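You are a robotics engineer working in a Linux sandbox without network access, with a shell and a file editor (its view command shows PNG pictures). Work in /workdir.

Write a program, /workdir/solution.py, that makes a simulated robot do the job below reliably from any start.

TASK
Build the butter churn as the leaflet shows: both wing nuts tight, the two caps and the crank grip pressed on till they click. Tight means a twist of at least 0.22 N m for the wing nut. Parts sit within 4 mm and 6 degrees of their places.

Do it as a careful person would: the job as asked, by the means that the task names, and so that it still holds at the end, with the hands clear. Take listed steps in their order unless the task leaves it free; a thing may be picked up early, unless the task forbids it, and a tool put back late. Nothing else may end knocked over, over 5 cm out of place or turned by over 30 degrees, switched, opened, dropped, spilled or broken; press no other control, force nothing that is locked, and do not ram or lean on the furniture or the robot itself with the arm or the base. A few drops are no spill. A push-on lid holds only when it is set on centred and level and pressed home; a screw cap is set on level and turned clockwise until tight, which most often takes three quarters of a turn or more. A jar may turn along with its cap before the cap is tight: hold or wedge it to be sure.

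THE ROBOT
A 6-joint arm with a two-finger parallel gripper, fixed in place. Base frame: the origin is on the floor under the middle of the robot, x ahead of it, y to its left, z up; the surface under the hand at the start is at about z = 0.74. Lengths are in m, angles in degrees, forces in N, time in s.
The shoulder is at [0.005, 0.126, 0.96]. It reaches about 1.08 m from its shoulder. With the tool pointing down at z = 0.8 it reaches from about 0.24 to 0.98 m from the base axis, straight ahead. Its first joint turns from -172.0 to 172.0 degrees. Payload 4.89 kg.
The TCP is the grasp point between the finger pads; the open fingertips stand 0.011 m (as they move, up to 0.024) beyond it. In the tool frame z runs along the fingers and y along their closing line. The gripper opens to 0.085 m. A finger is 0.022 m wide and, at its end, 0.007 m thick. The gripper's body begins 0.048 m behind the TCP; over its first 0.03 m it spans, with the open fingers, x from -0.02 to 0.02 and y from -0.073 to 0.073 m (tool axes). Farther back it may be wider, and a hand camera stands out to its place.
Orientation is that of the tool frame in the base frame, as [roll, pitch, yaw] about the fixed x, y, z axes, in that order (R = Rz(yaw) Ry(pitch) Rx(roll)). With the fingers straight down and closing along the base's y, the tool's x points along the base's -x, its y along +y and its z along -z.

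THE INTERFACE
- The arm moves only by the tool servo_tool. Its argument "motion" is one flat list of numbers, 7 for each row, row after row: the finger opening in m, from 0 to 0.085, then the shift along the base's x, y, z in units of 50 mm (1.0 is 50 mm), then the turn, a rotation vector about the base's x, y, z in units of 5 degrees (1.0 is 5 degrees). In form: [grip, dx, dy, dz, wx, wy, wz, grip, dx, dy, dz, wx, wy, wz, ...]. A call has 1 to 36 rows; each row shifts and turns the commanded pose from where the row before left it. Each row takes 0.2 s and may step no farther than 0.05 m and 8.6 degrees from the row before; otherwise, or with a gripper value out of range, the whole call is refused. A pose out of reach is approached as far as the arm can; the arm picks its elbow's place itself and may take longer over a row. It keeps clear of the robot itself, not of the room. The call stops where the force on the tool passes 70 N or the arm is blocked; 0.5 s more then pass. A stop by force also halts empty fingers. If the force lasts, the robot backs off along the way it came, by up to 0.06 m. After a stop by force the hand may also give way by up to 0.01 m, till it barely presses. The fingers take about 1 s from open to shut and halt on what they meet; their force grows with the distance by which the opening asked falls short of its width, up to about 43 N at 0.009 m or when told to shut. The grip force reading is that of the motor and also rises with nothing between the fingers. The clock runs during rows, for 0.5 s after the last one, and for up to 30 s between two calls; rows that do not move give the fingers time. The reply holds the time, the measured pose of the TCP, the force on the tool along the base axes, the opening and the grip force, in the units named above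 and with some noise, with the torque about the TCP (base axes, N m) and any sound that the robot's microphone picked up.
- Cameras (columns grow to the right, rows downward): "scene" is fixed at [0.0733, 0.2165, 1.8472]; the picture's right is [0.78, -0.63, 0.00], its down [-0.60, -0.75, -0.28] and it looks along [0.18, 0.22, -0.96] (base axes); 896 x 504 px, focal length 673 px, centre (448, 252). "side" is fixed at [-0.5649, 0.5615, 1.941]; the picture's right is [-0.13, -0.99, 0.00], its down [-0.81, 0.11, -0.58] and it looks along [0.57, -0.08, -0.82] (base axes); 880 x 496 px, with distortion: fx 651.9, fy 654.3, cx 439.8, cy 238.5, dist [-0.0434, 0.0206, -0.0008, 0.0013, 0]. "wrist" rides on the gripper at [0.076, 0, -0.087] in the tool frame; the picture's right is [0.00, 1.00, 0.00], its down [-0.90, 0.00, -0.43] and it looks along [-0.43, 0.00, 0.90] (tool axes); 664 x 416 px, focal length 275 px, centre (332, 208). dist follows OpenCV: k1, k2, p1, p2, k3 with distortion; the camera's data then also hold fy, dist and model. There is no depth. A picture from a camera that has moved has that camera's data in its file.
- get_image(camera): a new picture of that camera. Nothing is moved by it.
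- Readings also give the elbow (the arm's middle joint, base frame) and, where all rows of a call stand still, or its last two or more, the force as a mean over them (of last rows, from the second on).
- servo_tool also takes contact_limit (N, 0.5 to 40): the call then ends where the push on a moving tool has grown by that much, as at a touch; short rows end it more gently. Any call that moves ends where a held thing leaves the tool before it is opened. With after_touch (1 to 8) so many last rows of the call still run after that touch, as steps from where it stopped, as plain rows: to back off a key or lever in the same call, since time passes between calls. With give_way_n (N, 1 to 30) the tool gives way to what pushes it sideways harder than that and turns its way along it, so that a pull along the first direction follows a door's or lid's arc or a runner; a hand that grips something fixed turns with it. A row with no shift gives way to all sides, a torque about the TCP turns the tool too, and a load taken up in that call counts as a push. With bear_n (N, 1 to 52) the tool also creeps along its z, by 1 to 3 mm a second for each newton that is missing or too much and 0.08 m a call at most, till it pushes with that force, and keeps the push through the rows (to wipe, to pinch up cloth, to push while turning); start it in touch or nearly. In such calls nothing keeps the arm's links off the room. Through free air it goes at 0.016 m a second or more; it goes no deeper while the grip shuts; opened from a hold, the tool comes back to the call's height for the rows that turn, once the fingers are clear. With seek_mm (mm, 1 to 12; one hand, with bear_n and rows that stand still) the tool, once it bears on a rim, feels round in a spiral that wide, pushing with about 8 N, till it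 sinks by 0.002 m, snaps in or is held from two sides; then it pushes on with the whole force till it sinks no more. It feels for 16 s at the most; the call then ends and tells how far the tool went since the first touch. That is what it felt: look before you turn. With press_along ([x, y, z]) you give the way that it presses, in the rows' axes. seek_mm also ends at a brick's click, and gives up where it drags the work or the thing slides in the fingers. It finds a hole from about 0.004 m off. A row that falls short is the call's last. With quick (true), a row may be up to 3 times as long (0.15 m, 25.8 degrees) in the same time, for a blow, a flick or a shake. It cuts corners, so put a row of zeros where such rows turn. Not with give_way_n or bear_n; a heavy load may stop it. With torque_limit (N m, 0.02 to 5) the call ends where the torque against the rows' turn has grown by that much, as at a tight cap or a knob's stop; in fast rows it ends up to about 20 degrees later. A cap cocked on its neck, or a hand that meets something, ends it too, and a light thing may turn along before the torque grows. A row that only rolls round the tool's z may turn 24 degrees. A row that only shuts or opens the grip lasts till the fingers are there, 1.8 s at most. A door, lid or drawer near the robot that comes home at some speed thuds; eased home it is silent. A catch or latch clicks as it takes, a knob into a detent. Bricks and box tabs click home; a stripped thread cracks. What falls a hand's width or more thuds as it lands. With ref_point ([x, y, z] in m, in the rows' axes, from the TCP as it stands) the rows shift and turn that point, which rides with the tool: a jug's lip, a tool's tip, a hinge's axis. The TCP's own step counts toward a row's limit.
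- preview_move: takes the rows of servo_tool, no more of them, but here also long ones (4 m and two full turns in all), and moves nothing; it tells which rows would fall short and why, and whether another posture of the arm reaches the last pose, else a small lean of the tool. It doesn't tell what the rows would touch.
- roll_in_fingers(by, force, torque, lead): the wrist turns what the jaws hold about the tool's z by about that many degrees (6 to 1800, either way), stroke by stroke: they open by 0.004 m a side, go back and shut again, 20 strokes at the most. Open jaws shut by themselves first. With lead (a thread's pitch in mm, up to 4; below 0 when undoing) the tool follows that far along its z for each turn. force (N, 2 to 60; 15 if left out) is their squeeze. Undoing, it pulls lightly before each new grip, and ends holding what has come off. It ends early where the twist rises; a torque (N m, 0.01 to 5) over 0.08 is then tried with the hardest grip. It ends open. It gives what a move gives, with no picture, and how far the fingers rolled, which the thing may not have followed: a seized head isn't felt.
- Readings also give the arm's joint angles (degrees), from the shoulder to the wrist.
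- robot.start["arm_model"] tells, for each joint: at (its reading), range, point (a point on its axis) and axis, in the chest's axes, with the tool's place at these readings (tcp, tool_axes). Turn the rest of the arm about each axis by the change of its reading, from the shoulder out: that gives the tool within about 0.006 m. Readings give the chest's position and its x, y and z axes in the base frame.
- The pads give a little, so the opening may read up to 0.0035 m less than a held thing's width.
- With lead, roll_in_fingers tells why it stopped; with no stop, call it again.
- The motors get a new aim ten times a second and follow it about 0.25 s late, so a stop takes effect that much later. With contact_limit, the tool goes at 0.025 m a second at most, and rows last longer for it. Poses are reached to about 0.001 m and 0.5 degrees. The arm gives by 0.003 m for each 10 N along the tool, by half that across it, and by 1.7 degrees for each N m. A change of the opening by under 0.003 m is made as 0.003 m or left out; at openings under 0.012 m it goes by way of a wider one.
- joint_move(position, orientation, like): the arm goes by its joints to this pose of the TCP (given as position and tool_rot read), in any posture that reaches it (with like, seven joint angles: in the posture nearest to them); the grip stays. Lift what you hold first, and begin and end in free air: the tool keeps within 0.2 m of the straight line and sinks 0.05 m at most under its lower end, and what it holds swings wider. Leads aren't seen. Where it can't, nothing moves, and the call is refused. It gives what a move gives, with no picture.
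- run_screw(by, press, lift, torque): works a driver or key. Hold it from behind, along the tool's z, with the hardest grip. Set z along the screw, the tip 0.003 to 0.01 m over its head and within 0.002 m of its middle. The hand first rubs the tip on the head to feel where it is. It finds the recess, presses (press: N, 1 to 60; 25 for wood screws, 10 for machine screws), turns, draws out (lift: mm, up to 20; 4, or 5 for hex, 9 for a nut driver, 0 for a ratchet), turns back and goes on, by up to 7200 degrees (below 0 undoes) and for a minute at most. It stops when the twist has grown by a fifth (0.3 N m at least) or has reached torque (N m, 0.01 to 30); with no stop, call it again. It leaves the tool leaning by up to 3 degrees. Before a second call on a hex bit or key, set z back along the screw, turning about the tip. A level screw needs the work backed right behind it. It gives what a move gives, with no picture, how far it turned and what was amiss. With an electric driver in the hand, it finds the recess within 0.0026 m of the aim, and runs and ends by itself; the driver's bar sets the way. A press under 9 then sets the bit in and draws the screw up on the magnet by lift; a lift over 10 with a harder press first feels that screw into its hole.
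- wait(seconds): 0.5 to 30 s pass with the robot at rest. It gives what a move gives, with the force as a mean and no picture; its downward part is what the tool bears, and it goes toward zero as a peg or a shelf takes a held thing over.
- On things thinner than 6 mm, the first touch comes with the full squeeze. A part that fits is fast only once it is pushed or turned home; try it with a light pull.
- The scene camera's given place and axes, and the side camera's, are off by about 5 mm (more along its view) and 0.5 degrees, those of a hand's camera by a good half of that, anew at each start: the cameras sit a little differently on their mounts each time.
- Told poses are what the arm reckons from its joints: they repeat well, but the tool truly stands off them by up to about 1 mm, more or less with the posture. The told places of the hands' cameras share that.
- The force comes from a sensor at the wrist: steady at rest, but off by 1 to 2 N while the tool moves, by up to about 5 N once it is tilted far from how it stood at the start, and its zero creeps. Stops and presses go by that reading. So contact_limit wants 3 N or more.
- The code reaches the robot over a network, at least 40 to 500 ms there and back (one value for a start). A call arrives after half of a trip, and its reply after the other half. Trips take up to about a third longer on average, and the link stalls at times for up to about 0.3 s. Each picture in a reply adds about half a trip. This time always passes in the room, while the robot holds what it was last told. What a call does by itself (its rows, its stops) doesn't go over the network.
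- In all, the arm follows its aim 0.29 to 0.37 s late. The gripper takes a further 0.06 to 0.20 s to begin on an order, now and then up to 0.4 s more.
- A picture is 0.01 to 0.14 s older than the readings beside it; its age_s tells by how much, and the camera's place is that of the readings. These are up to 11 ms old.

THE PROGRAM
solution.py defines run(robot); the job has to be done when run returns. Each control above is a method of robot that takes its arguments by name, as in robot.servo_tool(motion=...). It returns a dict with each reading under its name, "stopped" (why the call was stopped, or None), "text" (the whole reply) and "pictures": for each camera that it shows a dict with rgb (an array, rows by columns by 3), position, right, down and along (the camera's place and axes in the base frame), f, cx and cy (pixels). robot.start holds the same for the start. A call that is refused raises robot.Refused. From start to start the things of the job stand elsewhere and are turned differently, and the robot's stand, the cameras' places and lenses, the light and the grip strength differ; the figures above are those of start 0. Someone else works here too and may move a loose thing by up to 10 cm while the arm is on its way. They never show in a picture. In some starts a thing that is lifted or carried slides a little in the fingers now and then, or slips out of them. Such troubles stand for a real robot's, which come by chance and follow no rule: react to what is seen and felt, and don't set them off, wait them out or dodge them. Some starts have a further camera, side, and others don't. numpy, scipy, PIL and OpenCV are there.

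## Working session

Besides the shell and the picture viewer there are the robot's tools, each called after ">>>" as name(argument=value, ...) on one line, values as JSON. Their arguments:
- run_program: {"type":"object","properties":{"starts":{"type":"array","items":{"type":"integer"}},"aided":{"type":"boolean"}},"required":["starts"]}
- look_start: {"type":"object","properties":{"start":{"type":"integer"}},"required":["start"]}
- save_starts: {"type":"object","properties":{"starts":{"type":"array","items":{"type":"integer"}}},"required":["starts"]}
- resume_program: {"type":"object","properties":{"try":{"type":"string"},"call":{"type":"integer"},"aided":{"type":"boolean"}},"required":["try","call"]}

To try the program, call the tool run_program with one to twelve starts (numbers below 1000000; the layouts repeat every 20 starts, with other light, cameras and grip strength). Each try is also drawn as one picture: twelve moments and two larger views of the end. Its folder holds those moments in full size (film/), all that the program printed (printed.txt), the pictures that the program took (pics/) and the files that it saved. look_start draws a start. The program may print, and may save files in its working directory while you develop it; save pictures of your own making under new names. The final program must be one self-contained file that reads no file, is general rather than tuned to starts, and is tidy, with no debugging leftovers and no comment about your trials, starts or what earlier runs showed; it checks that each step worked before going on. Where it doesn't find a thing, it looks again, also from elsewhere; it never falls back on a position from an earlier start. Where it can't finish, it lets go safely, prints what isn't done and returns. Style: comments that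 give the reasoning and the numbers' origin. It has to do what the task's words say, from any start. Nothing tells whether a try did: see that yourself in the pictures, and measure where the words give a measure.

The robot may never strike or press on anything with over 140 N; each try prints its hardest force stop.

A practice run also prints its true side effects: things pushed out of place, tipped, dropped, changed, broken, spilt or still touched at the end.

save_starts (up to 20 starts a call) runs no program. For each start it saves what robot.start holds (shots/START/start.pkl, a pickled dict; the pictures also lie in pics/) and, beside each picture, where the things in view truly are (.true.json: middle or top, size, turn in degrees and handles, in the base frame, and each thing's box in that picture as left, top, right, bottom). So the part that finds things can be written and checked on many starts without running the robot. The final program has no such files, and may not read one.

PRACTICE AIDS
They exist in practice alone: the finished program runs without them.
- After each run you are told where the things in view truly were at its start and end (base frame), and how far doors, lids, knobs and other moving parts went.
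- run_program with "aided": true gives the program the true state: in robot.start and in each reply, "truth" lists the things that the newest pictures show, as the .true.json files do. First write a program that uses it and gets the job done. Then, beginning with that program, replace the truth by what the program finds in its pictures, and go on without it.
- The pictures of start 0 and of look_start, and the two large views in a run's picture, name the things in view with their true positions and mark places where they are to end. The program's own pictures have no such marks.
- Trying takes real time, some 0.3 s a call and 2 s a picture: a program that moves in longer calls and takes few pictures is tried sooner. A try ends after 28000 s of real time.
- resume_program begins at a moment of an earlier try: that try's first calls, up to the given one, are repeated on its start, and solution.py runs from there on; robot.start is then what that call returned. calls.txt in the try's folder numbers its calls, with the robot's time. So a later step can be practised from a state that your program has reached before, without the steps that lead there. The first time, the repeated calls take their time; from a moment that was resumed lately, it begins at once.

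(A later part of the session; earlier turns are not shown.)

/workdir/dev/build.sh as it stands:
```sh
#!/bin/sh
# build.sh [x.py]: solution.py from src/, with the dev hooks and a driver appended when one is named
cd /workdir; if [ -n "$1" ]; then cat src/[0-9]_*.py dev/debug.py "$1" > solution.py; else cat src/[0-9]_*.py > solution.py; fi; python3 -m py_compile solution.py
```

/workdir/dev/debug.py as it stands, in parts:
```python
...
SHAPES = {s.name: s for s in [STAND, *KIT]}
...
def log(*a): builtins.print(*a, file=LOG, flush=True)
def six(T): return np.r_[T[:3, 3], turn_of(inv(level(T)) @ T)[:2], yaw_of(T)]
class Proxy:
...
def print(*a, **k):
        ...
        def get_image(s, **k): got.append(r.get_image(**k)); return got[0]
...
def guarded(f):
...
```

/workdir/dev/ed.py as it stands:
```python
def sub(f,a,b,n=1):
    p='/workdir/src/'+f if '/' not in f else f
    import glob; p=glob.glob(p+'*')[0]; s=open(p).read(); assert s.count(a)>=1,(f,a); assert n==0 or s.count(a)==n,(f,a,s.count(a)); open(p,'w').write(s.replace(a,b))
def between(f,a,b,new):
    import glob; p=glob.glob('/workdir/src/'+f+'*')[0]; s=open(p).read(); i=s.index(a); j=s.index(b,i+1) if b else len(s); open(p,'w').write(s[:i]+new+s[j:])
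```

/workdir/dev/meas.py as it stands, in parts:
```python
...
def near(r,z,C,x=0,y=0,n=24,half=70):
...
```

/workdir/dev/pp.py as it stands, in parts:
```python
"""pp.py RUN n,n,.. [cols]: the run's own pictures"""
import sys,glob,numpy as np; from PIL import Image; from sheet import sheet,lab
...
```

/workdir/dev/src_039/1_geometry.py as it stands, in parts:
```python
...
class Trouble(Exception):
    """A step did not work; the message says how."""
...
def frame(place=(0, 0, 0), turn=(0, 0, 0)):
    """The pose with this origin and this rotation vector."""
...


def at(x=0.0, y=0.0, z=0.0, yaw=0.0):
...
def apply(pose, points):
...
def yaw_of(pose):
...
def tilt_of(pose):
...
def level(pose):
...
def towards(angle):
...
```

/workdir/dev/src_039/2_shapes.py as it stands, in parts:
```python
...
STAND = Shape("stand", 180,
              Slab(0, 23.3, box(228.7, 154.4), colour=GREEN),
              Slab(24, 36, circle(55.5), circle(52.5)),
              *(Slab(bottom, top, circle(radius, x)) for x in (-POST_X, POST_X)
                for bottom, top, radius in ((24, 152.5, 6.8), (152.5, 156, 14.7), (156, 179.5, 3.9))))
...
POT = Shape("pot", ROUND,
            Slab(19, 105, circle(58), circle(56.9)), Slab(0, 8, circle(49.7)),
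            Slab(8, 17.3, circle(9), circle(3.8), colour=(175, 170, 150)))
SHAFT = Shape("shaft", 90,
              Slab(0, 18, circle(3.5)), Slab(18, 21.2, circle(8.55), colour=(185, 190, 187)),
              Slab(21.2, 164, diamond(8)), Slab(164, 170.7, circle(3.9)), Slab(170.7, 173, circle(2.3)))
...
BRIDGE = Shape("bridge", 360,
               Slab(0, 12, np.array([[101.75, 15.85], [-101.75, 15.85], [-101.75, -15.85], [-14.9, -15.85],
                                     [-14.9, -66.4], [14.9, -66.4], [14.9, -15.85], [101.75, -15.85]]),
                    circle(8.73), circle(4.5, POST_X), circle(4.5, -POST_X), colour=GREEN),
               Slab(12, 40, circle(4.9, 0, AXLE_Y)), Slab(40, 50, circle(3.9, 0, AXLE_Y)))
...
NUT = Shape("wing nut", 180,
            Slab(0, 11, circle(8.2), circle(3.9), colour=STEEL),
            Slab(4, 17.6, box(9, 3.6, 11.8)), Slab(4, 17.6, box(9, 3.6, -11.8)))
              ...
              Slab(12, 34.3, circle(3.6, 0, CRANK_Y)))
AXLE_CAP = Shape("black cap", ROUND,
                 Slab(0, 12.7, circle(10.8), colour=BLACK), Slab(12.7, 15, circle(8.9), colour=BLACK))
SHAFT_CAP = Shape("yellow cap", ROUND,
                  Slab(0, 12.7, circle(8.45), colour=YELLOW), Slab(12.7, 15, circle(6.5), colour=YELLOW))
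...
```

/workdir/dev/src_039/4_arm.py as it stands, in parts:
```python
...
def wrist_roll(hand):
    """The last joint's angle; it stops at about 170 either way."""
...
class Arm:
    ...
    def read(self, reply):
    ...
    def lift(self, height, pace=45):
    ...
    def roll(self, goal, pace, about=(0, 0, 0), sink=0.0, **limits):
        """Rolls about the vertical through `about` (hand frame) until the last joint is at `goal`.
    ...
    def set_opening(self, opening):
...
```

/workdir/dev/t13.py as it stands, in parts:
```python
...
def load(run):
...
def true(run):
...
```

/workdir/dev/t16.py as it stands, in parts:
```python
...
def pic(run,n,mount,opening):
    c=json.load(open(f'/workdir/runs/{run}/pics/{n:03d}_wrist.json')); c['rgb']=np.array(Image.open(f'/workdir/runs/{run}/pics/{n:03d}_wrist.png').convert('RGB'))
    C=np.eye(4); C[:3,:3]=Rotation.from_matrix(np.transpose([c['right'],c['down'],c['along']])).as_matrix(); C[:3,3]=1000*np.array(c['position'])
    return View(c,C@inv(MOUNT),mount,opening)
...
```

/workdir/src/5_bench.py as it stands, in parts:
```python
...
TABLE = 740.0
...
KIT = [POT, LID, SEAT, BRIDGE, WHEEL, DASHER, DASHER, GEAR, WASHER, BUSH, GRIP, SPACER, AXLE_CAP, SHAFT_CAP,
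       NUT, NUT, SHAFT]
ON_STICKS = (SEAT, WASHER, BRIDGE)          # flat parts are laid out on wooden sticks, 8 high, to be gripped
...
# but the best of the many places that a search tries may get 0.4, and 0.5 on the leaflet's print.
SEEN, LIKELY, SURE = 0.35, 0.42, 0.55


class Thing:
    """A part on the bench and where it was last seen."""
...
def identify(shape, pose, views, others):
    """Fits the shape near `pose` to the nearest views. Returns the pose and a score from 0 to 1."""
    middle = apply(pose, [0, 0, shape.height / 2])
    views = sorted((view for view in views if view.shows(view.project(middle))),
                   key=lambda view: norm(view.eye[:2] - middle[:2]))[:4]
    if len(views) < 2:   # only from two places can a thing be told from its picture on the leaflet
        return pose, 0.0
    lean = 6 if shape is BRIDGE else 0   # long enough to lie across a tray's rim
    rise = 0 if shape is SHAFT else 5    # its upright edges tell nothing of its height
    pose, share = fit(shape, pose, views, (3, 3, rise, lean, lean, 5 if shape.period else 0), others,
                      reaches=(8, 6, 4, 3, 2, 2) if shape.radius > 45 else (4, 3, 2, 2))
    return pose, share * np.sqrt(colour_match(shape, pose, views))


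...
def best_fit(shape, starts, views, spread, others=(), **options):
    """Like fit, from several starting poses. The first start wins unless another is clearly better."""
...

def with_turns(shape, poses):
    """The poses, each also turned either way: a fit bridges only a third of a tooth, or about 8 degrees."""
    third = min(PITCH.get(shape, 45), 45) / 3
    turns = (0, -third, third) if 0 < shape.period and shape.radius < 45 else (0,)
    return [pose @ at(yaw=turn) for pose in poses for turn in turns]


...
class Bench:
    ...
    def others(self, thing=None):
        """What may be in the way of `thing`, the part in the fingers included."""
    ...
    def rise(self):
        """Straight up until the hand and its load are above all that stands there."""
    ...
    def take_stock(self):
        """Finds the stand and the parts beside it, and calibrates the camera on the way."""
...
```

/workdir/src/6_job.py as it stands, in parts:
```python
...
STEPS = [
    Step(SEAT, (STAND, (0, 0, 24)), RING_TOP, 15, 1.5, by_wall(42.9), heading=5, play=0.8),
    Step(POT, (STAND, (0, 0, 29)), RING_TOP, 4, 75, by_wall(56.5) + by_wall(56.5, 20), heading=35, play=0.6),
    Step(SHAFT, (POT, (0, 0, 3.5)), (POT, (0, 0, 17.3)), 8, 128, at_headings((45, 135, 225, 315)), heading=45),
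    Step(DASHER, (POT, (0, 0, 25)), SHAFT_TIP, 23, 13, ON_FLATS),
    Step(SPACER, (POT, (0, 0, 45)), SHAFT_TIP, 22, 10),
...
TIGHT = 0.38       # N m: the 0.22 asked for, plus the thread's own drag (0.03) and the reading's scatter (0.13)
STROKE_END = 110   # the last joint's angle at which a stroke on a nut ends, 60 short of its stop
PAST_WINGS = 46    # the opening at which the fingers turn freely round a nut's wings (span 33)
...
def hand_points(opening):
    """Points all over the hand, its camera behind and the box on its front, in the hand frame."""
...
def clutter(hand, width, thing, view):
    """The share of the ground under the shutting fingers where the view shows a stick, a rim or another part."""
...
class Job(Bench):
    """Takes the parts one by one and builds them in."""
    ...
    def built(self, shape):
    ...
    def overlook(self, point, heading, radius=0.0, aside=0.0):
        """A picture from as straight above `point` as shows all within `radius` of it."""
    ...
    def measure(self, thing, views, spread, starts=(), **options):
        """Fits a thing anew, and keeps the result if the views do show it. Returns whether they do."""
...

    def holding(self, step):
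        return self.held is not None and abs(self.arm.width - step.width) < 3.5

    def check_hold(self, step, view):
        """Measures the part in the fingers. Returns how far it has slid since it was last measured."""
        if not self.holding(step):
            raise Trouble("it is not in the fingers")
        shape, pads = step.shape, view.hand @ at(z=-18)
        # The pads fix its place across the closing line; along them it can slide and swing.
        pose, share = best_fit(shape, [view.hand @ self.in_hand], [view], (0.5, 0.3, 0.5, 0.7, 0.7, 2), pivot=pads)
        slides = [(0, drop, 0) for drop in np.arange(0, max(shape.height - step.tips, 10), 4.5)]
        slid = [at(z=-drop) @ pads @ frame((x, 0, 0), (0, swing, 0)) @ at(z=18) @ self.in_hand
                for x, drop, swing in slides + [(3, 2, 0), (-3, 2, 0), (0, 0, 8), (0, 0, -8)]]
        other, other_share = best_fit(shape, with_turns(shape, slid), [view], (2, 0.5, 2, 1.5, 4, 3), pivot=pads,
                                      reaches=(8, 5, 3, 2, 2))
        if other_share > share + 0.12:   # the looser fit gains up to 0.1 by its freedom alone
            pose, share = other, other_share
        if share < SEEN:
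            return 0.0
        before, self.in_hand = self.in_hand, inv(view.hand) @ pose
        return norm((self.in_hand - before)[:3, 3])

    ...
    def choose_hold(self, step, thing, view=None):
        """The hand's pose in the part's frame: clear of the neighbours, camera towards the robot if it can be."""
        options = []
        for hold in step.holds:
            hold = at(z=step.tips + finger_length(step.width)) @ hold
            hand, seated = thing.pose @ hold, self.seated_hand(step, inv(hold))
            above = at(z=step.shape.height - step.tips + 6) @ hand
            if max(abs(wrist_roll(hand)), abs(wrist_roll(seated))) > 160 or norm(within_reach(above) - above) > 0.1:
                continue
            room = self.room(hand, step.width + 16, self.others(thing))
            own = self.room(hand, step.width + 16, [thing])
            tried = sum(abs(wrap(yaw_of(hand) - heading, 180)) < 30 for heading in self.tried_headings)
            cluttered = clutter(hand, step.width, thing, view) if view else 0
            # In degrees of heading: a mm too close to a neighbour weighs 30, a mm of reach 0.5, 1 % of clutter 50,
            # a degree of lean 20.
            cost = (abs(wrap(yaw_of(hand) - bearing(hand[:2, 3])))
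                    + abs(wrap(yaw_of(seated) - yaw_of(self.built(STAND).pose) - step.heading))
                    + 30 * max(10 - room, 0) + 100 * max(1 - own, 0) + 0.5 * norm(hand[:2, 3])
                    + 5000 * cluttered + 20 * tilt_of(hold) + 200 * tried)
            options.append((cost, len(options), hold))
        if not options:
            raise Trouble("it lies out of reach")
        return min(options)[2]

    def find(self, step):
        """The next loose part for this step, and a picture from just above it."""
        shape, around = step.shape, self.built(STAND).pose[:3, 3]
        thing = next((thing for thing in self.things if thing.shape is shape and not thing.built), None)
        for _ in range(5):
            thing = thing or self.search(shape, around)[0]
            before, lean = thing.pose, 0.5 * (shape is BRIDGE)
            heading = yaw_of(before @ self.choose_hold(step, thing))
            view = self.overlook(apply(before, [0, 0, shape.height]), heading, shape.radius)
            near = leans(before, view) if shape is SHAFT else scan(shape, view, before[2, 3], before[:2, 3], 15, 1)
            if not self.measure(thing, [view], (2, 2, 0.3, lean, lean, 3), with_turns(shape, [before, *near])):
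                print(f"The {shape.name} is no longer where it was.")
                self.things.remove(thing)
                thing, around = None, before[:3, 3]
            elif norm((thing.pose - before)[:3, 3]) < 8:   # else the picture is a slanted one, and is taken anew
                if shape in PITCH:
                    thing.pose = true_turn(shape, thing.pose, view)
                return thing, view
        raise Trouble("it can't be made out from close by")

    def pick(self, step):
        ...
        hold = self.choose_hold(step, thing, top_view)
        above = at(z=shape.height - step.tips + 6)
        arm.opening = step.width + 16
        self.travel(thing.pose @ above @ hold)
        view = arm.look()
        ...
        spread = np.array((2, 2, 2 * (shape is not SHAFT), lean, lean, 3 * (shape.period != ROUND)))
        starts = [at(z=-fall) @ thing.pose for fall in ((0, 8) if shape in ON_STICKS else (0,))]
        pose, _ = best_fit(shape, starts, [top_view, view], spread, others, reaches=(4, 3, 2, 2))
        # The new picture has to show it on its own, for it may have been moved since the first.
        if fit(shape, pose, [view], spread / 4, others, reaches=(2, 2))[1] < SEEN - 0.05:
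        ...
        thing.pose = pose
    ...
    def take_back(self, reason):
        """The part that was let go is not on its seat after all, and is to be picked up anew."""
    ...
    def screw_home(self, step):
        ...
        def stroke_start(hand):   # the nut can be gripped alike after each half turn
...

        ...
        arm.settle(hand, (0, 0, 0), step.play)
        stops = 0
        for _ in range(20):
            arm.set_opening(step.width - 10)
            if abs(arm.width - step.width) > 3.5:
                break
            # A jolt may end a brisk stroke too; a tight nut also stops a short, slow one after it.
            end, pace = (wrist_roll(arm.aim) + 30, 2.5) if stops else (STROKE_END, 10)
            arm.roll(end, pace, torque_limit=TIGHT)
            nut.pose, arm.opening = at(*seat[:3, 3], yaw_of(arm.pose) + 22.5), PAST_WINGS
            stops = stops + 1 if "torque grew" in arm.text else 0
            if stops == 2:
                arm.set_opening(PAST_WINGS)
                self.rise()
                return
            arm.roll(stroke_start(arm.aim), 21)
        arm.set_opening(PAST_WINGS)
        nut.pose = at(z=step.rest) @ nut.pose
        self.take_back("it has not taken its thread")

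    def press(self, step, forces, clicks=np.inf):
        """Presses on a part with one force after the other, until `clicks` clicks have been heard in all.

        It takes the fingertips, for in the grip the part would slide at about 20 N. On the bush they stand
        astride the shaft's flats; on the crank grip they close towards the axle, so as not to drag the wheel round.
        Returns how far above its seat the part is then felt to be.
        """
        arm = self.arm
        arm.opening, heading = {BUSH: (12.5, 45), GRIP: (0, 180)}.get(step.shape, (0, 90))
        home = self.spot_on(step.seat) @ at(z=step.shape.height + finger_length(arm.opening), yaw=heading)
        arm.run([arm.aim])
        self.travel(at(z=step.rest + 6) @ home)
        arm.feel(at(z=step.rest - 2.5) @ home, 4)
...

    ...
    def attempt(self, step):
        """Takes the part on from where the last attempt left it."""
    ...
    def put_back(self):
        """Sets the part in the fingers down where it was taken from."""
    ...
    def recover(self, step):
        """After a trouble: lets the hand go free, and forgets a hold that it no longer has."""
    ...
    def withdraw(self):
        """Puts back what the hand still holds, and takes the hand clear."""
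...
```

```bash
cd /workdir/dev; cat > e11.py <<'E'
from ed import *
sub('5_','''def with_turns(shape, poses):''','''def fit_askew(shape, pose, views, others):
    """Fits a part that lies near `pose`, but with one side up on a stick or a rim (8 high)."""
    top, lean = apply(pose, [0, 0, shape.height]), np.degrees(5 / (shape.radius + 5))
    starts = [frame(top, (*lean * towards(angle), 0)) @ at(z=-shape.height, yaw=yaw_of(pose))
              for angle in range(0, 360, 60)]
    return best_fit(shape, starts, views, (2, 2, 2, 4, 4, 3), others)


def with_turns(shape, poses):''')
sub('5_','''    lean = 6 if shape is BRIDGE else 0   # long enough to lie across a tray's rim
''','''    lean = 6 if shape in KIT and shape.radius > 30 else 0   # wide enough to show it if it lies across a rim
''')
sub('6_','''            if not self.measure(thing, [view], (2, 2, 0.3, lean, lean, 3), with_turns(shape, [before, *near])):
                print''','''            seen = self.measure(thing, [view], (2, 2, 0.3, lean, lean, 3), with_turns(shape, [before, *near]))
            if not seen:
                thing.pose, share = fit_askew(shape, near[0], [view], self.others(thing))
                seen = share > LIKELY
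            if not seen:
                print''')
sub('6_','''        starts = [at(z=-fall) @ thing.pose for fall in ((0, 8) if shape in ON_STICKS else (0,))]
        pose, _ = best_fit(shape, starts, [top_view, view], spread, others, reaches=(4, 3, 2, 2))
''','''        start = thing.pose if shape in (BRIDGE, SHAFT) else level(thing.pose)
        starts = [at(z=-fall) @ start for fall in ((0, 8) if shape in ON_STICKS else (0,))]
        pose, share = best_fit(shape, starts, [top_view, view], spread, others, reaches=(4, 3, 2, 2))
        askew, askew_share = fit_askew(shape, thing.pose, [top_view, view], others)
        if askew_share > share + CLEARLY:
            pose = askew
''')
sub('6_','''        if other_share > share + 0.12:   # the looser fit gains up to 0.1 by its freedom alone
''','''        if other_share > share + CLEARLY:
''')
sub('5_','''SEEN, LIKELY, SURE = 0.35, 0.42, 0.55
''','''SEEN, LIKELY, SURE = 0.35, 0.42, 0.55
CLEARLY = 0.12   # by so much a looser fit has to be better; it gains up to 0.1 by its freedom alone
''')
sub('6_','''            cluttered = clutter(hand, step.width, thing, view) if view else 0
            # In degrees of heading: a mm too close to a neighbour weighs 30, a mm of reach 0.5, 1 % of clutter 50,
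            # a degree of lean 20.
''','''            cluttered = clutter(hand, step.width, thing, view) if view else 0
            sunk = max(TABLE + 4 - apply(hand, hand_points(step.width + 16))[:, 2].min(), 0)   # at a part lying askew
            # In degrees of heading: a mm too close to a neighbour or the tray weighs 30, a mm of reach 0.5,
            # 1 % of clutter 50, a degree of lean 20.
''')
sub('6_','''                    + 30 * max(10 - room, 0) + 100''','''                    + 30 * (max(10 - room, 0) + sunk) + 100''')
between('6_','''        stops = 0
        for _ in range(20):''','''    def press(self''','''        stops = 0
        for _ in range(20):
            arm.set_opening(step.width - 10)
            if self.closed_on(step):
                # A jolt may end a brisk stroke too; a tight nut also stops a short, slow one after it.
                end, pace = (wrist_roll(arm.aim) + 30, 2.5) if stops else (STROKE_END, 10)
                arm.roll(end, pace, torque_limit=TIGHT)
            if not self.closed_on(step):
                self.find_wings(step)
                raise Trouble("the fingers have lost its hub")
            nut.pose, arm.opening = at(*seat[:3, 3], yaw_of(arm.pose) + 22.5), PAST_WINGS
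            stops = stops + 1 if "torque grew" in arm.text else 0
            if stops == 2:
                arm.set_opening(PAST_WINGS)
                self.rise()
                return
            arm.roll(stroke_start(arm.aim), 21)
        nut.pose = at(z=step.rest) @ nut.pose
        self.take_back("it has not taken its thread")

    def find_wings(self, step):
        """Lets go and looks how the nut stands. While it is on its post it may be fast, and must not be pulled at."""
        seat = self.seat(step)
        self.arm.set_opening(PAST_WINGS)
        self.rise()
        view = self.overlook(apply(seat, [0, 0, NUT.height]), yaw_of(seat) + 90, NUT.radius)
        starts = [seat @ at(z=height, yaw=turn) for height in (0, step.rest) for turn in range(0, 180, 15)]
        if not self.measure(self.placed, [view], (1, 1, 2, 0, 0, 5), starts):
            self.take_back("it has come off its post")

''')
sub('6_','''    def holding(self, step):
        return self.held is not None and abs(self.arm.width - step.width) < 3.5
''','''    def closed_on(self, step):
        """Whether the fingers stand at the part's width; the pads give by up to 3.5."""
        return abs(self.arm.width - step.width) < 3.5

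    def holding(self, step):
        return self.held is not None and self.closed_on(step)
''')
E
python3 e11.py; awk 'length>120{print FILENAME": "FNR}' ../src/*.py
cat > x6.py <<'E'
def run(robot):
    job = Job(Proxy(robot, 343)); S = pickle.load(open('/workdir/runs/040_start411/state_10.pkl', 'rb'))
    job.arm.mount = S['arm']['mount']
    for n, p, b in S['things']: job.things.append(Thing(SHAPES[n], p)); job.things[-1].built = b
    step = STEPS[10]; nut = next(t for t in job.things if t.shape is NUT)
    def f():
        job.arm.opening = 7
        print('width', job.arm.width)
        nut.built, nut.pose, job.placed = True, job.seat(step), nut
        job.find_wings(step); print(six(nut.pose))
        job.recover(step); job.attempt(step); print('done', six(nut.pose)); job.withdraw()
    guarded(f)
E
./build.sh dev/x6.py; python3 -c "
import json,glob; f=sorted(glob.glob('/workdir/shots/*/pics/*wrist.true.json')+glob.glob('/workdir/shots/*/*wrist.true.json'))[0]; print(f, open(f).read()[:500])"
```

```text
/workdir/shots/0/pics/000_wrist.true.json {"time_s": 0.0, "things": [{"name": "churn stand", "centre": [0.273, 0.418, 0.83], "size": [0.23, 0.16, 0.18], "yaw": -34.0, "tilt": 0, "foot_top_z": [0.74, 0.92], "box": [337, 0, 423, 45]}, {"name": "rubber seat", "centre": [0.174, 0.703, 0.754], "size": [0.101, 0.101, 0.005], "yaw": -31.0, "tilt": 0, "foot_top_z": [0.752, 0.757]}, {"name": "churn pot", "centre": [0.042, 0.778, 0.796], "size": [0.117, 0.117, 0.105], "yaw": -31.0, "tilt": 0, "foot_top_z": [0.744, 0.849]}, {"name": "square shaft"
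```

>>> resume_program(try="040_start411", call=343)

```text
start 411: the program ran to its end; ended at 852 s after 21 calls; force stops 0; side effects: none; picture: runs/043_start411/film.png
truly, at the start (base frame, m): churn stand middle [0.457, 0.49, 0.83], turned -41.0 degrees; rubber seat middle [0.375, 0.728, 0.754], turned -40.0 degrees; churn pot middle [0.256, 0.823, 0.796], turned -40.0 degrees; square shaft middle [0.269, 0.549, 0.83], turned -40.0 degrees; wooden dasher middle [0.215, 0.609, 0.754], turned -40.0 degrees; wooden dasher middle [0.301, 0.649, 0.754], turned -40.0 degrees; wooden spacer middle [0.486, 0.245, 0.754], turned -47.0 degrees; splash lid middle [0.15, 0.703, 0.754], turned -40.0 degrees; churn bridge middle [0.807, 0.338, 0.774], turned 177.0 degrees; flanged bush middle [0.534, 0.29, 0.75], turned -47.0 degrees; small gear middle [0.534, 0.194, 0.756], turned -47.0 degrees; thrust washer middle [0.582, 0.239, 0.754], turned -47.0 degrees; crank wheel middle [0.638, 0.106, 0.761], turned -47.0 degrees; wing nut middle [0.592, 0.338, 0.753], turned 23.0 degrees; wing nut middle [0.642, 0.299, 0.753], turned 23.0 degrees; shaft cap middle [0.632, 0.208, 0.751], turned -47.0 degrees
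truly, at the end (base frame, m): churn stand middle [0.457, 0.49, 0.83], turned -41.0 degrees; churn pot middle [0.456, 0.49, 0.821], turned -107.0 degrees; square shaft middle [0.456, 0.49, 0.859], turned -132.0 degrees; splash lid middle [0.457, 0.49, 0.878], turned -63.0 degrees; churn bridge middle [0.44, 0.472, 0.921], turned -41.0 degrees; flanged bush middle [0.457, 0.491, 0.906], turned 15.0 degrees; small gear middle [0.534, 0.194, 0.756], turned -47.0 degrees; thrust washer middle [0.422, 0.452, 0.91], turned -22.0 degrees; crank wheel middle [0.638, 0.106, 0.761], turned -47.0 degrees; wing nut middle [0.592, 0.338, 0.753], turned 23.0 degrees; wing nut middle [0.52, 0.434, 0.917], turned 124.0 degrees; shaft cap middle [0.632, 0.208, 0.751], turned -47.0 degrees; axle cap middle [0.705, 0.21, 0.751], turned -47.0 degrees; crank grip middle [0.744, 0.168, 0.765], turned -47.0 degrees; churn leaflet middle [0.687, 0.722, 0.873], turned -43.0 degrees; churn gears tray middle [0.649, 0.24, 0.746], turned -47.0 degrees
width 33.5
[520.75 434.56 908.34   0.     0.     9.32]
done [520.28 434.55 907.81   0.     0.   123.19]
```

```bash
cd /workdir; grep -H -E "left the tool|not in the fingers" runs/0[23]*/printed.txt | cut -c1-95 | sed -e 's/runs.//' -e 's/.printed.txt//' -e 's/a move was cut short .stopped in//' | uniq | head -50
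cd dev; cat > x7.py <<'E'
NAMES = {'rubber seat':'rubber seat','pot':'churn pot','shaft':'square shaft','dasher':'wooden dasher','spacer':'wooden spacer','splash lid':'splash lid','bridge':'churn bridge','flanged bush':'flanged bush','small gear':'small gear','thrust washer':'thrust washer','crank wheel':'crank wheel','wing nut':'wing nut','yellow cap':'shaft cap','black cap':'axle cap','crank grip':'crank grip'}
def run(robot):
    job = Job(Proxy(robot, 0)); arm = job.arm
    rng = np.random.default_rng(int(abs(robot.start['pictures']['scene']['position'][0]) * 1e5))
    def true(shape, near):
        r = arm.robot.get_image(camera='scene'); tr = r['truth']; tr = tr['things'] if isinstance(tr, dict) else tr
        c = [t for t in tr if t['name'] == NAMES[shape.name]]
        if not c: return 'unseen'
        t = min(c, key=lambda t: norm(1000 * np.array(t['centre'][:2]) - near[:2]))
        return f"off {norm(1000 * np.array(t['centre'][:2]) - near[:2]):.0f} tilt {t['tilt']} foot {1000 * t['foot_top_z'][0]:.0f}"
    def f():
        job.take_stock(); seen = set()
        for step in STEPS:
            if step.shape in seen or step.shape in (SHAFT, POT): continue
            seen.add(step.shape); job.tried_headings = []; log('#####', step.shape.name); msgs = []
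            try: job.pick(step)
            except Trouble as e: print(step.shape.name, 'first pick:', e); job.recover(step); continue
            h = rng.uniform(0, 170); arm.lift(h); place = job.taken_from[:3, 3]
            arm.opening = step.width + 8
            arm.run([at(*k * 3 * towards(rng.uniform(0, 360)), 10 * k) @ arm.aim for k in (1, 2, 3)]); arm.run([arm.aim] * 3)
            job.held.pose, job.held = job.taken_from, None
            job.recover(step); t = true(step.shape, place); ok = False
            for k in range(3):
                try: job.pick(step); ok = True; break
                except Trouble as e:
                    msgs.append(str(e)[:28]); job.recover(step)
                    if 'nowhere' in str(e): break
            print(f'{step.shape.name} h{h + 45:.0f} {t}:', 'OK' if ok else 'FAIL', f'tilt {tilt_of(job.taken_from):.0f}' if ok else '', *msgs)
            if ok: job.put_back()
    guarded(f)
E
./build.sh dev/x7.py
```

```text
022_start2:The crank grip:  row 3: the held th
023_start12:The rubber seat:  row 6: the held 
023_start4:The rubber seat:  row 6: the held t
024_start3:The bridge:  row 7: the held thing 
030_start101:The shaft:  row 5: the held thing
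033_start210:The rubber seat:  row 7: the held
033_start210:The small gear:  row 6: the held 
033_start223:The rubber seat:  row 7: the held
033_start223:The rubber seat:  row 5: the held
036_start319:The wing nut:  row 10: the held t
039_start400:The bridge:  row 5: the held thin
039_start407:The wing nut:  row 6: the held th
039_start411:The rubber seat:  row 6: the held
039_start416:The bridge:  row 7: the held thin
```

>>> run_program(starts=[411,404,400,416], aided=true)

```text
start 411: the program ran to its end; ended at 149 s after 55 calls; force stops 0; side effects: none; picture: runs/044_start411/film.png
truly, at the start (base frame, m): churn stand middle [0.457, 0.49, 0.83], turned -41.0 degrees; rubber seat middle [0.375, 0.728, 0.754], turned -40.0 degrees; churn pot middle [0.256, 0.823, 0.796], turned -40.0 degrees; square shaft middle [0.269, 0.549, 0.83], turned -40.0 degrees; wooden dasher middle [0.215, 0.609, 0.754], turned -40.0 degrees; wooden dasher middle [0.301, 0.649, 0.754], turned -40.0 degrees; wooden spacer middle [0.486, 0.245, 0.754], turned -47.0 degrees; splash lid middle [0.15, 0.703, 0.754], turned -40.0 degrees; churn bridge middle [0.807, 0.338, 0.774], turned 177.0 degrees; flanged bush middle [0.534, 0.29, 0.75], turned -47.0 degrees; small gear middle [0.534, 0.194, 0.756], turned -47.0 degrees; thrust washer middle [0.582, 0.239, 0.754], turned -47.0 degrees; crank wheel middle [0.638, 0.106, 0.761], turned -47.0 degrees; wing nut middle [0.592, 0.338, 0.753], turned 23.0 degrees; wing nut middle [0.642, 0.299, 0.753], turned 23.0 degrees; shaft cap middle [0.632, 0.208, 0.751], turned -47.0 degrees
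truly, at the end (base frame, m): churn stand middle [0.457, 0.49, 0.83], turned -41.0 degrees; rubber seat middle [0.383, 0.723, 0.754], turned -41.0 degrees; churn pot middle [0.256, 0.823, 0.796], turned -40.0 degrees; square shaft middle [0.269, 0.549, 0.83], turned -40.0 degrees; wooden dasher middle [0.215, 0.609, 0.754], turned -40.0 degrees; wooden dasher middle [0.301, 0.649, 0.754], turned -40.0 degrees; wooden spacer middle [0.486, 0.245, 0.754], turned -47.0 degrees; splash lid middle [0.15, 0.703, 0.754], turned -40.0 degrees; churn bridge middle [0.807, 0.338, 0.774], turned 177.0 degrees; flanged bush middle [0.534, 0.29, 0.75], turned -47.0 degrees; small gear middle [0.534, 0.194, 0.756], turned -47.0 degrees; thrust washer middle [0.582, 0.239, 0.754], turned -47.0 degrees; crank wheel middle [0.638, 0.106, 0.761], turned -47.0 degrees; wing nut middle [0.592, 0.338, 0.753], turned 23.0 degrees; wing nut middle [0.642, 0.299, 0.753], turned 23.0 degrees; shaft cap middle [0.632, 0.208, 0.751], turned -47.0 degrees
rubber seat h101 off 8 tilt 0 foot 752: OK tilt 0
lution.py", line 974, in spot_on
    return at(*apply(self.built(shape).pose, point), yaw_of(self.built(STAND).pose))
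                     ~~~~~~~~~~^^^^^^^
  File "solution.py", line 969, in built
    return next(thing for thing in self.things if thing.shape is shape and thing.built)
StopIteration

start 404: the program ran to its end; ended at 161 s after 56 calls; force stops 0; side effects: none; picture: runs/044_start404/film.png
truly, at the start (base frame, m): churn stand middle [0.457, 0.466, 0.83], turned -49.0 degrees; rubber seat middle [0.373, 0.73, 0.754], turned -37.0 degrees; churn pot middle [0.249, 0.818, 0.796], turned -37.0 degrees; square shaft middle [0.277, 0.546, 0.83], turned -37.0 degrees; wooden dasher middle [0.219, 0.602, 0.754], turned -37.0 degrees; wooden dasher middle [0.304, 0.647, 0.754], turned -37.0 degrees; wooden spacer middle [0.548, 0.235, 0.754], turned -45.0 degrees; splash lid middle [0.15, 0.693, 0.754], turned -37.0 degrees; churn bridge middle [0.779, 0.303, 0.777], turned -45.0 degrees; flanged bush middle [0.594, 0.281, 0.75], turned -45.0 degrees; small gear middle [0.598, 0.186, 0.756], turned -45.0 degrees; thrust washer middle [0.644, 0.232, 0.754], turned -45.0 degrees; crank wheel middle [0.703, 0.101, 0.761], turned -45.0 degrees; wing nut middle [0.651, 0.331, 0.753], turned 25.0 degrees; wing nut middle [0.702, 0.294, 0.753], turned 25.0 degrees; shaft cap middle [0.695, 0.202, 0.751], turned -45.0 degrees
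truly, at the end (base frame, m): churn stand middle [0.457, 0.466, 0.83], turned -49.0 degrees; rubber seat middle [0.381, 0.725, 0.754], turned -37.0 degrees; churn pot middle [0.249, 0.818, 0.796], turned -37.0 degrees; square shaft middle [0.277, 0.546, 0.83], turned -37.0 degrees; wooden dasher middle [0.219, 0.602, 0.754], turned -37.0 degrees; wooden dasher middle [0.304, 0.647, 0.754], turned -37.0 degrees; wooden spacer middle [0.548, 0.235, 0.754], turned -45.0 degrees; splash lid middle [0.15, 0.693, 0.754], turned -37.0 degrees; churn bridge middle [0.779, 0.303, 0.777], turned -45.0 degrees; flanged bush middle [0.594, 0.281, 0.75], turned -45.0 degrees; small gear middle [0.598, 0.186, 0.756], turned -45.0 degrees; thrust washer middle [0.644, 0.232, 0.754], turned -45.0 degrees; crank wheel middle [0.703, 0.101, 0.761], turned -45.0 degrees; wing nut middle [0.651, 0.331, 0.753], turned 25.0 degrees; wing nut middle [0.702, 0.294, 0.753], turned 25.0 degrees; shaft cap middle [0.695, 0.202, 0.751], turned -45.0 degrees
rubber seat h93 off 9 tilt 0 foot 752: OK tilt 0
lution.py", line 974, in spot_on
    return at(*apply(self.built(shape).pose, point), yaw_of(self.built(STAND).pose))
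                     ~~~~~~~~~~^^^^^^^
  File "solution.py", line 969, in built
    return next(thing for thing in self.things if thing.shape is shape and thing.built)
StopIteration

start 400: the program ran to its end; ended at 205 s after 53 calls; force stops 0; side effects: none; picture: runs/044_start400/film.png
truly, at the start (base frame, m): churn stand middle [0.273, 0.418, 0.83], turned -34.0 degrees; rubber seat middle [0.174, 0.703, 0.754], turned -31.0 degrees; churn pot middle [0.042, 0.778, 0.796], turned -31.0 degrees; square shaft middle [0.098, 0.51, 0.83], turned -31.0 degrees; wooden dasher middle [0.035, 0.56, 0.754], turned -31.0 degrees; wooden dasher middle [0.114, 0.613, 0.754], turned -31.0 degrees; wooden spacer middle [0.359, 0.209, 0.754], turned -43.0 degrees; splash lid middle [-0.044, 0.642, 0.754], turned -31.0 degrees; churn bridge middle [0.587, 0.285, 0.777], turned -43.0 degrees; flanged bush middle [0.403, 0.256, 0.75], turned -43.0 degrees; small gear middle [0.41, 0.161, 0.756], turned -43.0 degrees; thrust washer middle [0.454, 0.209, 0.754], turned -43.0 degrees; crank wheel middle [0.519, 0.08, 0.761], turned -43.0 degrees; wing nut middle [0.458, 0.308, 0.753], turned 27.0 degrees; wing nut middle [0.51, 0.273, 0.753], turned 27.0 degrees; shaft cap middle [0.506, 0.181, 0.751], turned -43.0 degrees
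truly, at the end (base frame, m): churn stand middle [0.273, 0.418, 0.83], turned -34.0 degrees; rubber seat middle [0.176, 0.706, 0.754], turned -31.0 degrees; churn pot middle [0.042, 0.778, 0.796], turned -31.0 degrees; square shaft middle [0.098, 0.51, 0.83], turned -31.0 degrees; wooden dasher middle [0.035, 0.56, 0.754], turned -31.0 degrees; wooden dasher middle [0.114, 0.613, 0.754], turned -31.0 degrees; wooden spacer middle [0.359, 0.209, 0.754], turned -43.0 degrees; splash lid middle [-0.044, 0.642, 0.754], turned -31.0 degrees; churn bridge middle [0.587, 0.285, 0.777], turned -43.0 degrees; flanged bush middle [0.403, 0.256, 0.75], turned -43.0 degrees; small gear middle [0.41, 0.161, 0.756], turned -43.0 degrees; thrust washer middle [0.454, 0.209, 0.754], turned -43.0 degrees; crank wheel middle [0.519, 0.08, 0.761], turned -43.0 degrees; wing nut middle [0.458, 0.308, 0.753], turned 27.0 degrees; wing nut middle [0.51, 0.273, 0.753], turned 27.0 degrees; shaft cap middle [0.506, 0.181, 0.751], turned -43.0 degrees
rubber seat first pick: a move was cut short (stopped in row 6: the held thing left the tool; the commanded pose is now the measured one)
lution.py", line 974, in spot_on
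    return at(*apply(self.built(shape).pose, point), yaw_of(self.built(STAND).pose))
                     ~~~~~~~~~~^^^^^^^
  File "solution.py", line 969, in built
    return next(thing for thing in self.things if thing.shape is shape and thing.built)
StopIteration

start 416: the program ran to its end; ended at 159 s after 60 calls; force stops 0; side effects: none; picture: runs/044_start416/film.png
truly, at the start (base frame, m): churn stand middle [0.363, 0.368, 0.83], turned -57.0 degrees; rubber seat middle [0.245, 0.58, 0.754], turned -42.0 degrees; churn pot middle [0.147, 0.692, 0.796], turned -15.0 degrees; square shaft middle [0.133, 0.406, 0.83], turned -42.0 degrees; wooden dasher middle [0.08, 0.467, 0.754], turned -42.0 degrees; wooden dasher middle [0.169, 0.504, 0.754], turned -42.0 degrees; wooden spacer middle [0.426, 0.143, 0.754], turned -47.0 degrees; splash lid middle [0.019, 0.563, 0.754], turned -42.0 degrees; churn bridge middle [0.66, 0.202, 0.777], turned -47.0 degrees; flanged bush middle [0.474, 0.187, 0.75], turned -47.0 degrees; small gear middle [0.473, 0.092, 0.756], turned -47.0 degrees; thrust washer middle [0.521, 0.136, 0.754], turned -47.0 degrees; crank wheel middle [0.576, 0.002, 0.761], turned -47.0 degrees; wing nut middle [0.532, 0.234, 0.753], turned 23.0 degrees; wing nut middle [0.582, 0.195, 0.753], turned 23.0 degrees; shaft cap middle [0.571, 0.104, 0.751], turned -47.0 degrees
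truly, at the end (base frame, m): churn stand middle [0.363, 0.368, 0.83], turned -57.0 degrees; rubber seat middle [0.254, 0.578, 0.754], turned -44.0 degrees; churn pot middle [0.147, 0.692, 0.796], turned -15.0 degrees; square shaft middle [0.133, 0.406, 0.83], turned -42.0 degrees; wooden dasher middle [0.08, 0.467, 0.754], turned -42.0 degrees; wooden dasher middle [0.169, 0.504, 0.754], turned -42.0 degrees; wooden spacer middle [0.426, 0.143, 0.754], turned -47.0 degrees; splash lid middle [0.019, 0.563, 0.754], turned -42.0 degrees; churn bridge middle [0.66, 0.202, 0.777], turned -47.0 degrees; flanged bush middle [0.474, 0.187, 0.75], turned -47.0 degrees; small gear middle [0.473, 0.092, 0.756], turned -47.0 degrees; thrust washer middle [0.521, 0.136, 0.754], turned -47.0 degrees; crank wheel middle [0.576, 0.002, 0.761], turned -47.0 degrees; wing nut middle [0.532, 0.234, 0.753], turned 23.0 degrees; wing nut middle [0.582, 0.195, 0.753], turned 23.0 degrees; shaft cap middle [0.571, 0.104, 0.751], turned -47.0 degrees
rubber seat h94 off 8 tilt 0 foot 752: OK tilt 0
lution.py", line 974, in spot_on
    return at(*apply(self.built(shape).pose, point), yaw_of(self.built(STAND).pose))
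                     ~~~~~~~~~~^^^^^^^
  File "solution.py", line 969, in built
    return next(thing for thing in self.things if thing.shape is shape and thing.built)
StopIteration
```

```bash
cd /workdir/dev; python3 - <<'E'
s=open('x7.py').read()
s=s.replace("    def f():\n        job.take_stock(); seen","    job.seat = lambda step: at(z=150) @ job.built(STAND).pose\n    def f():\n        job.take_stock(); seen")
open('x7.py','w').write(s)
E
./build.sh dev/x7.py
```

```text
(no output)
```

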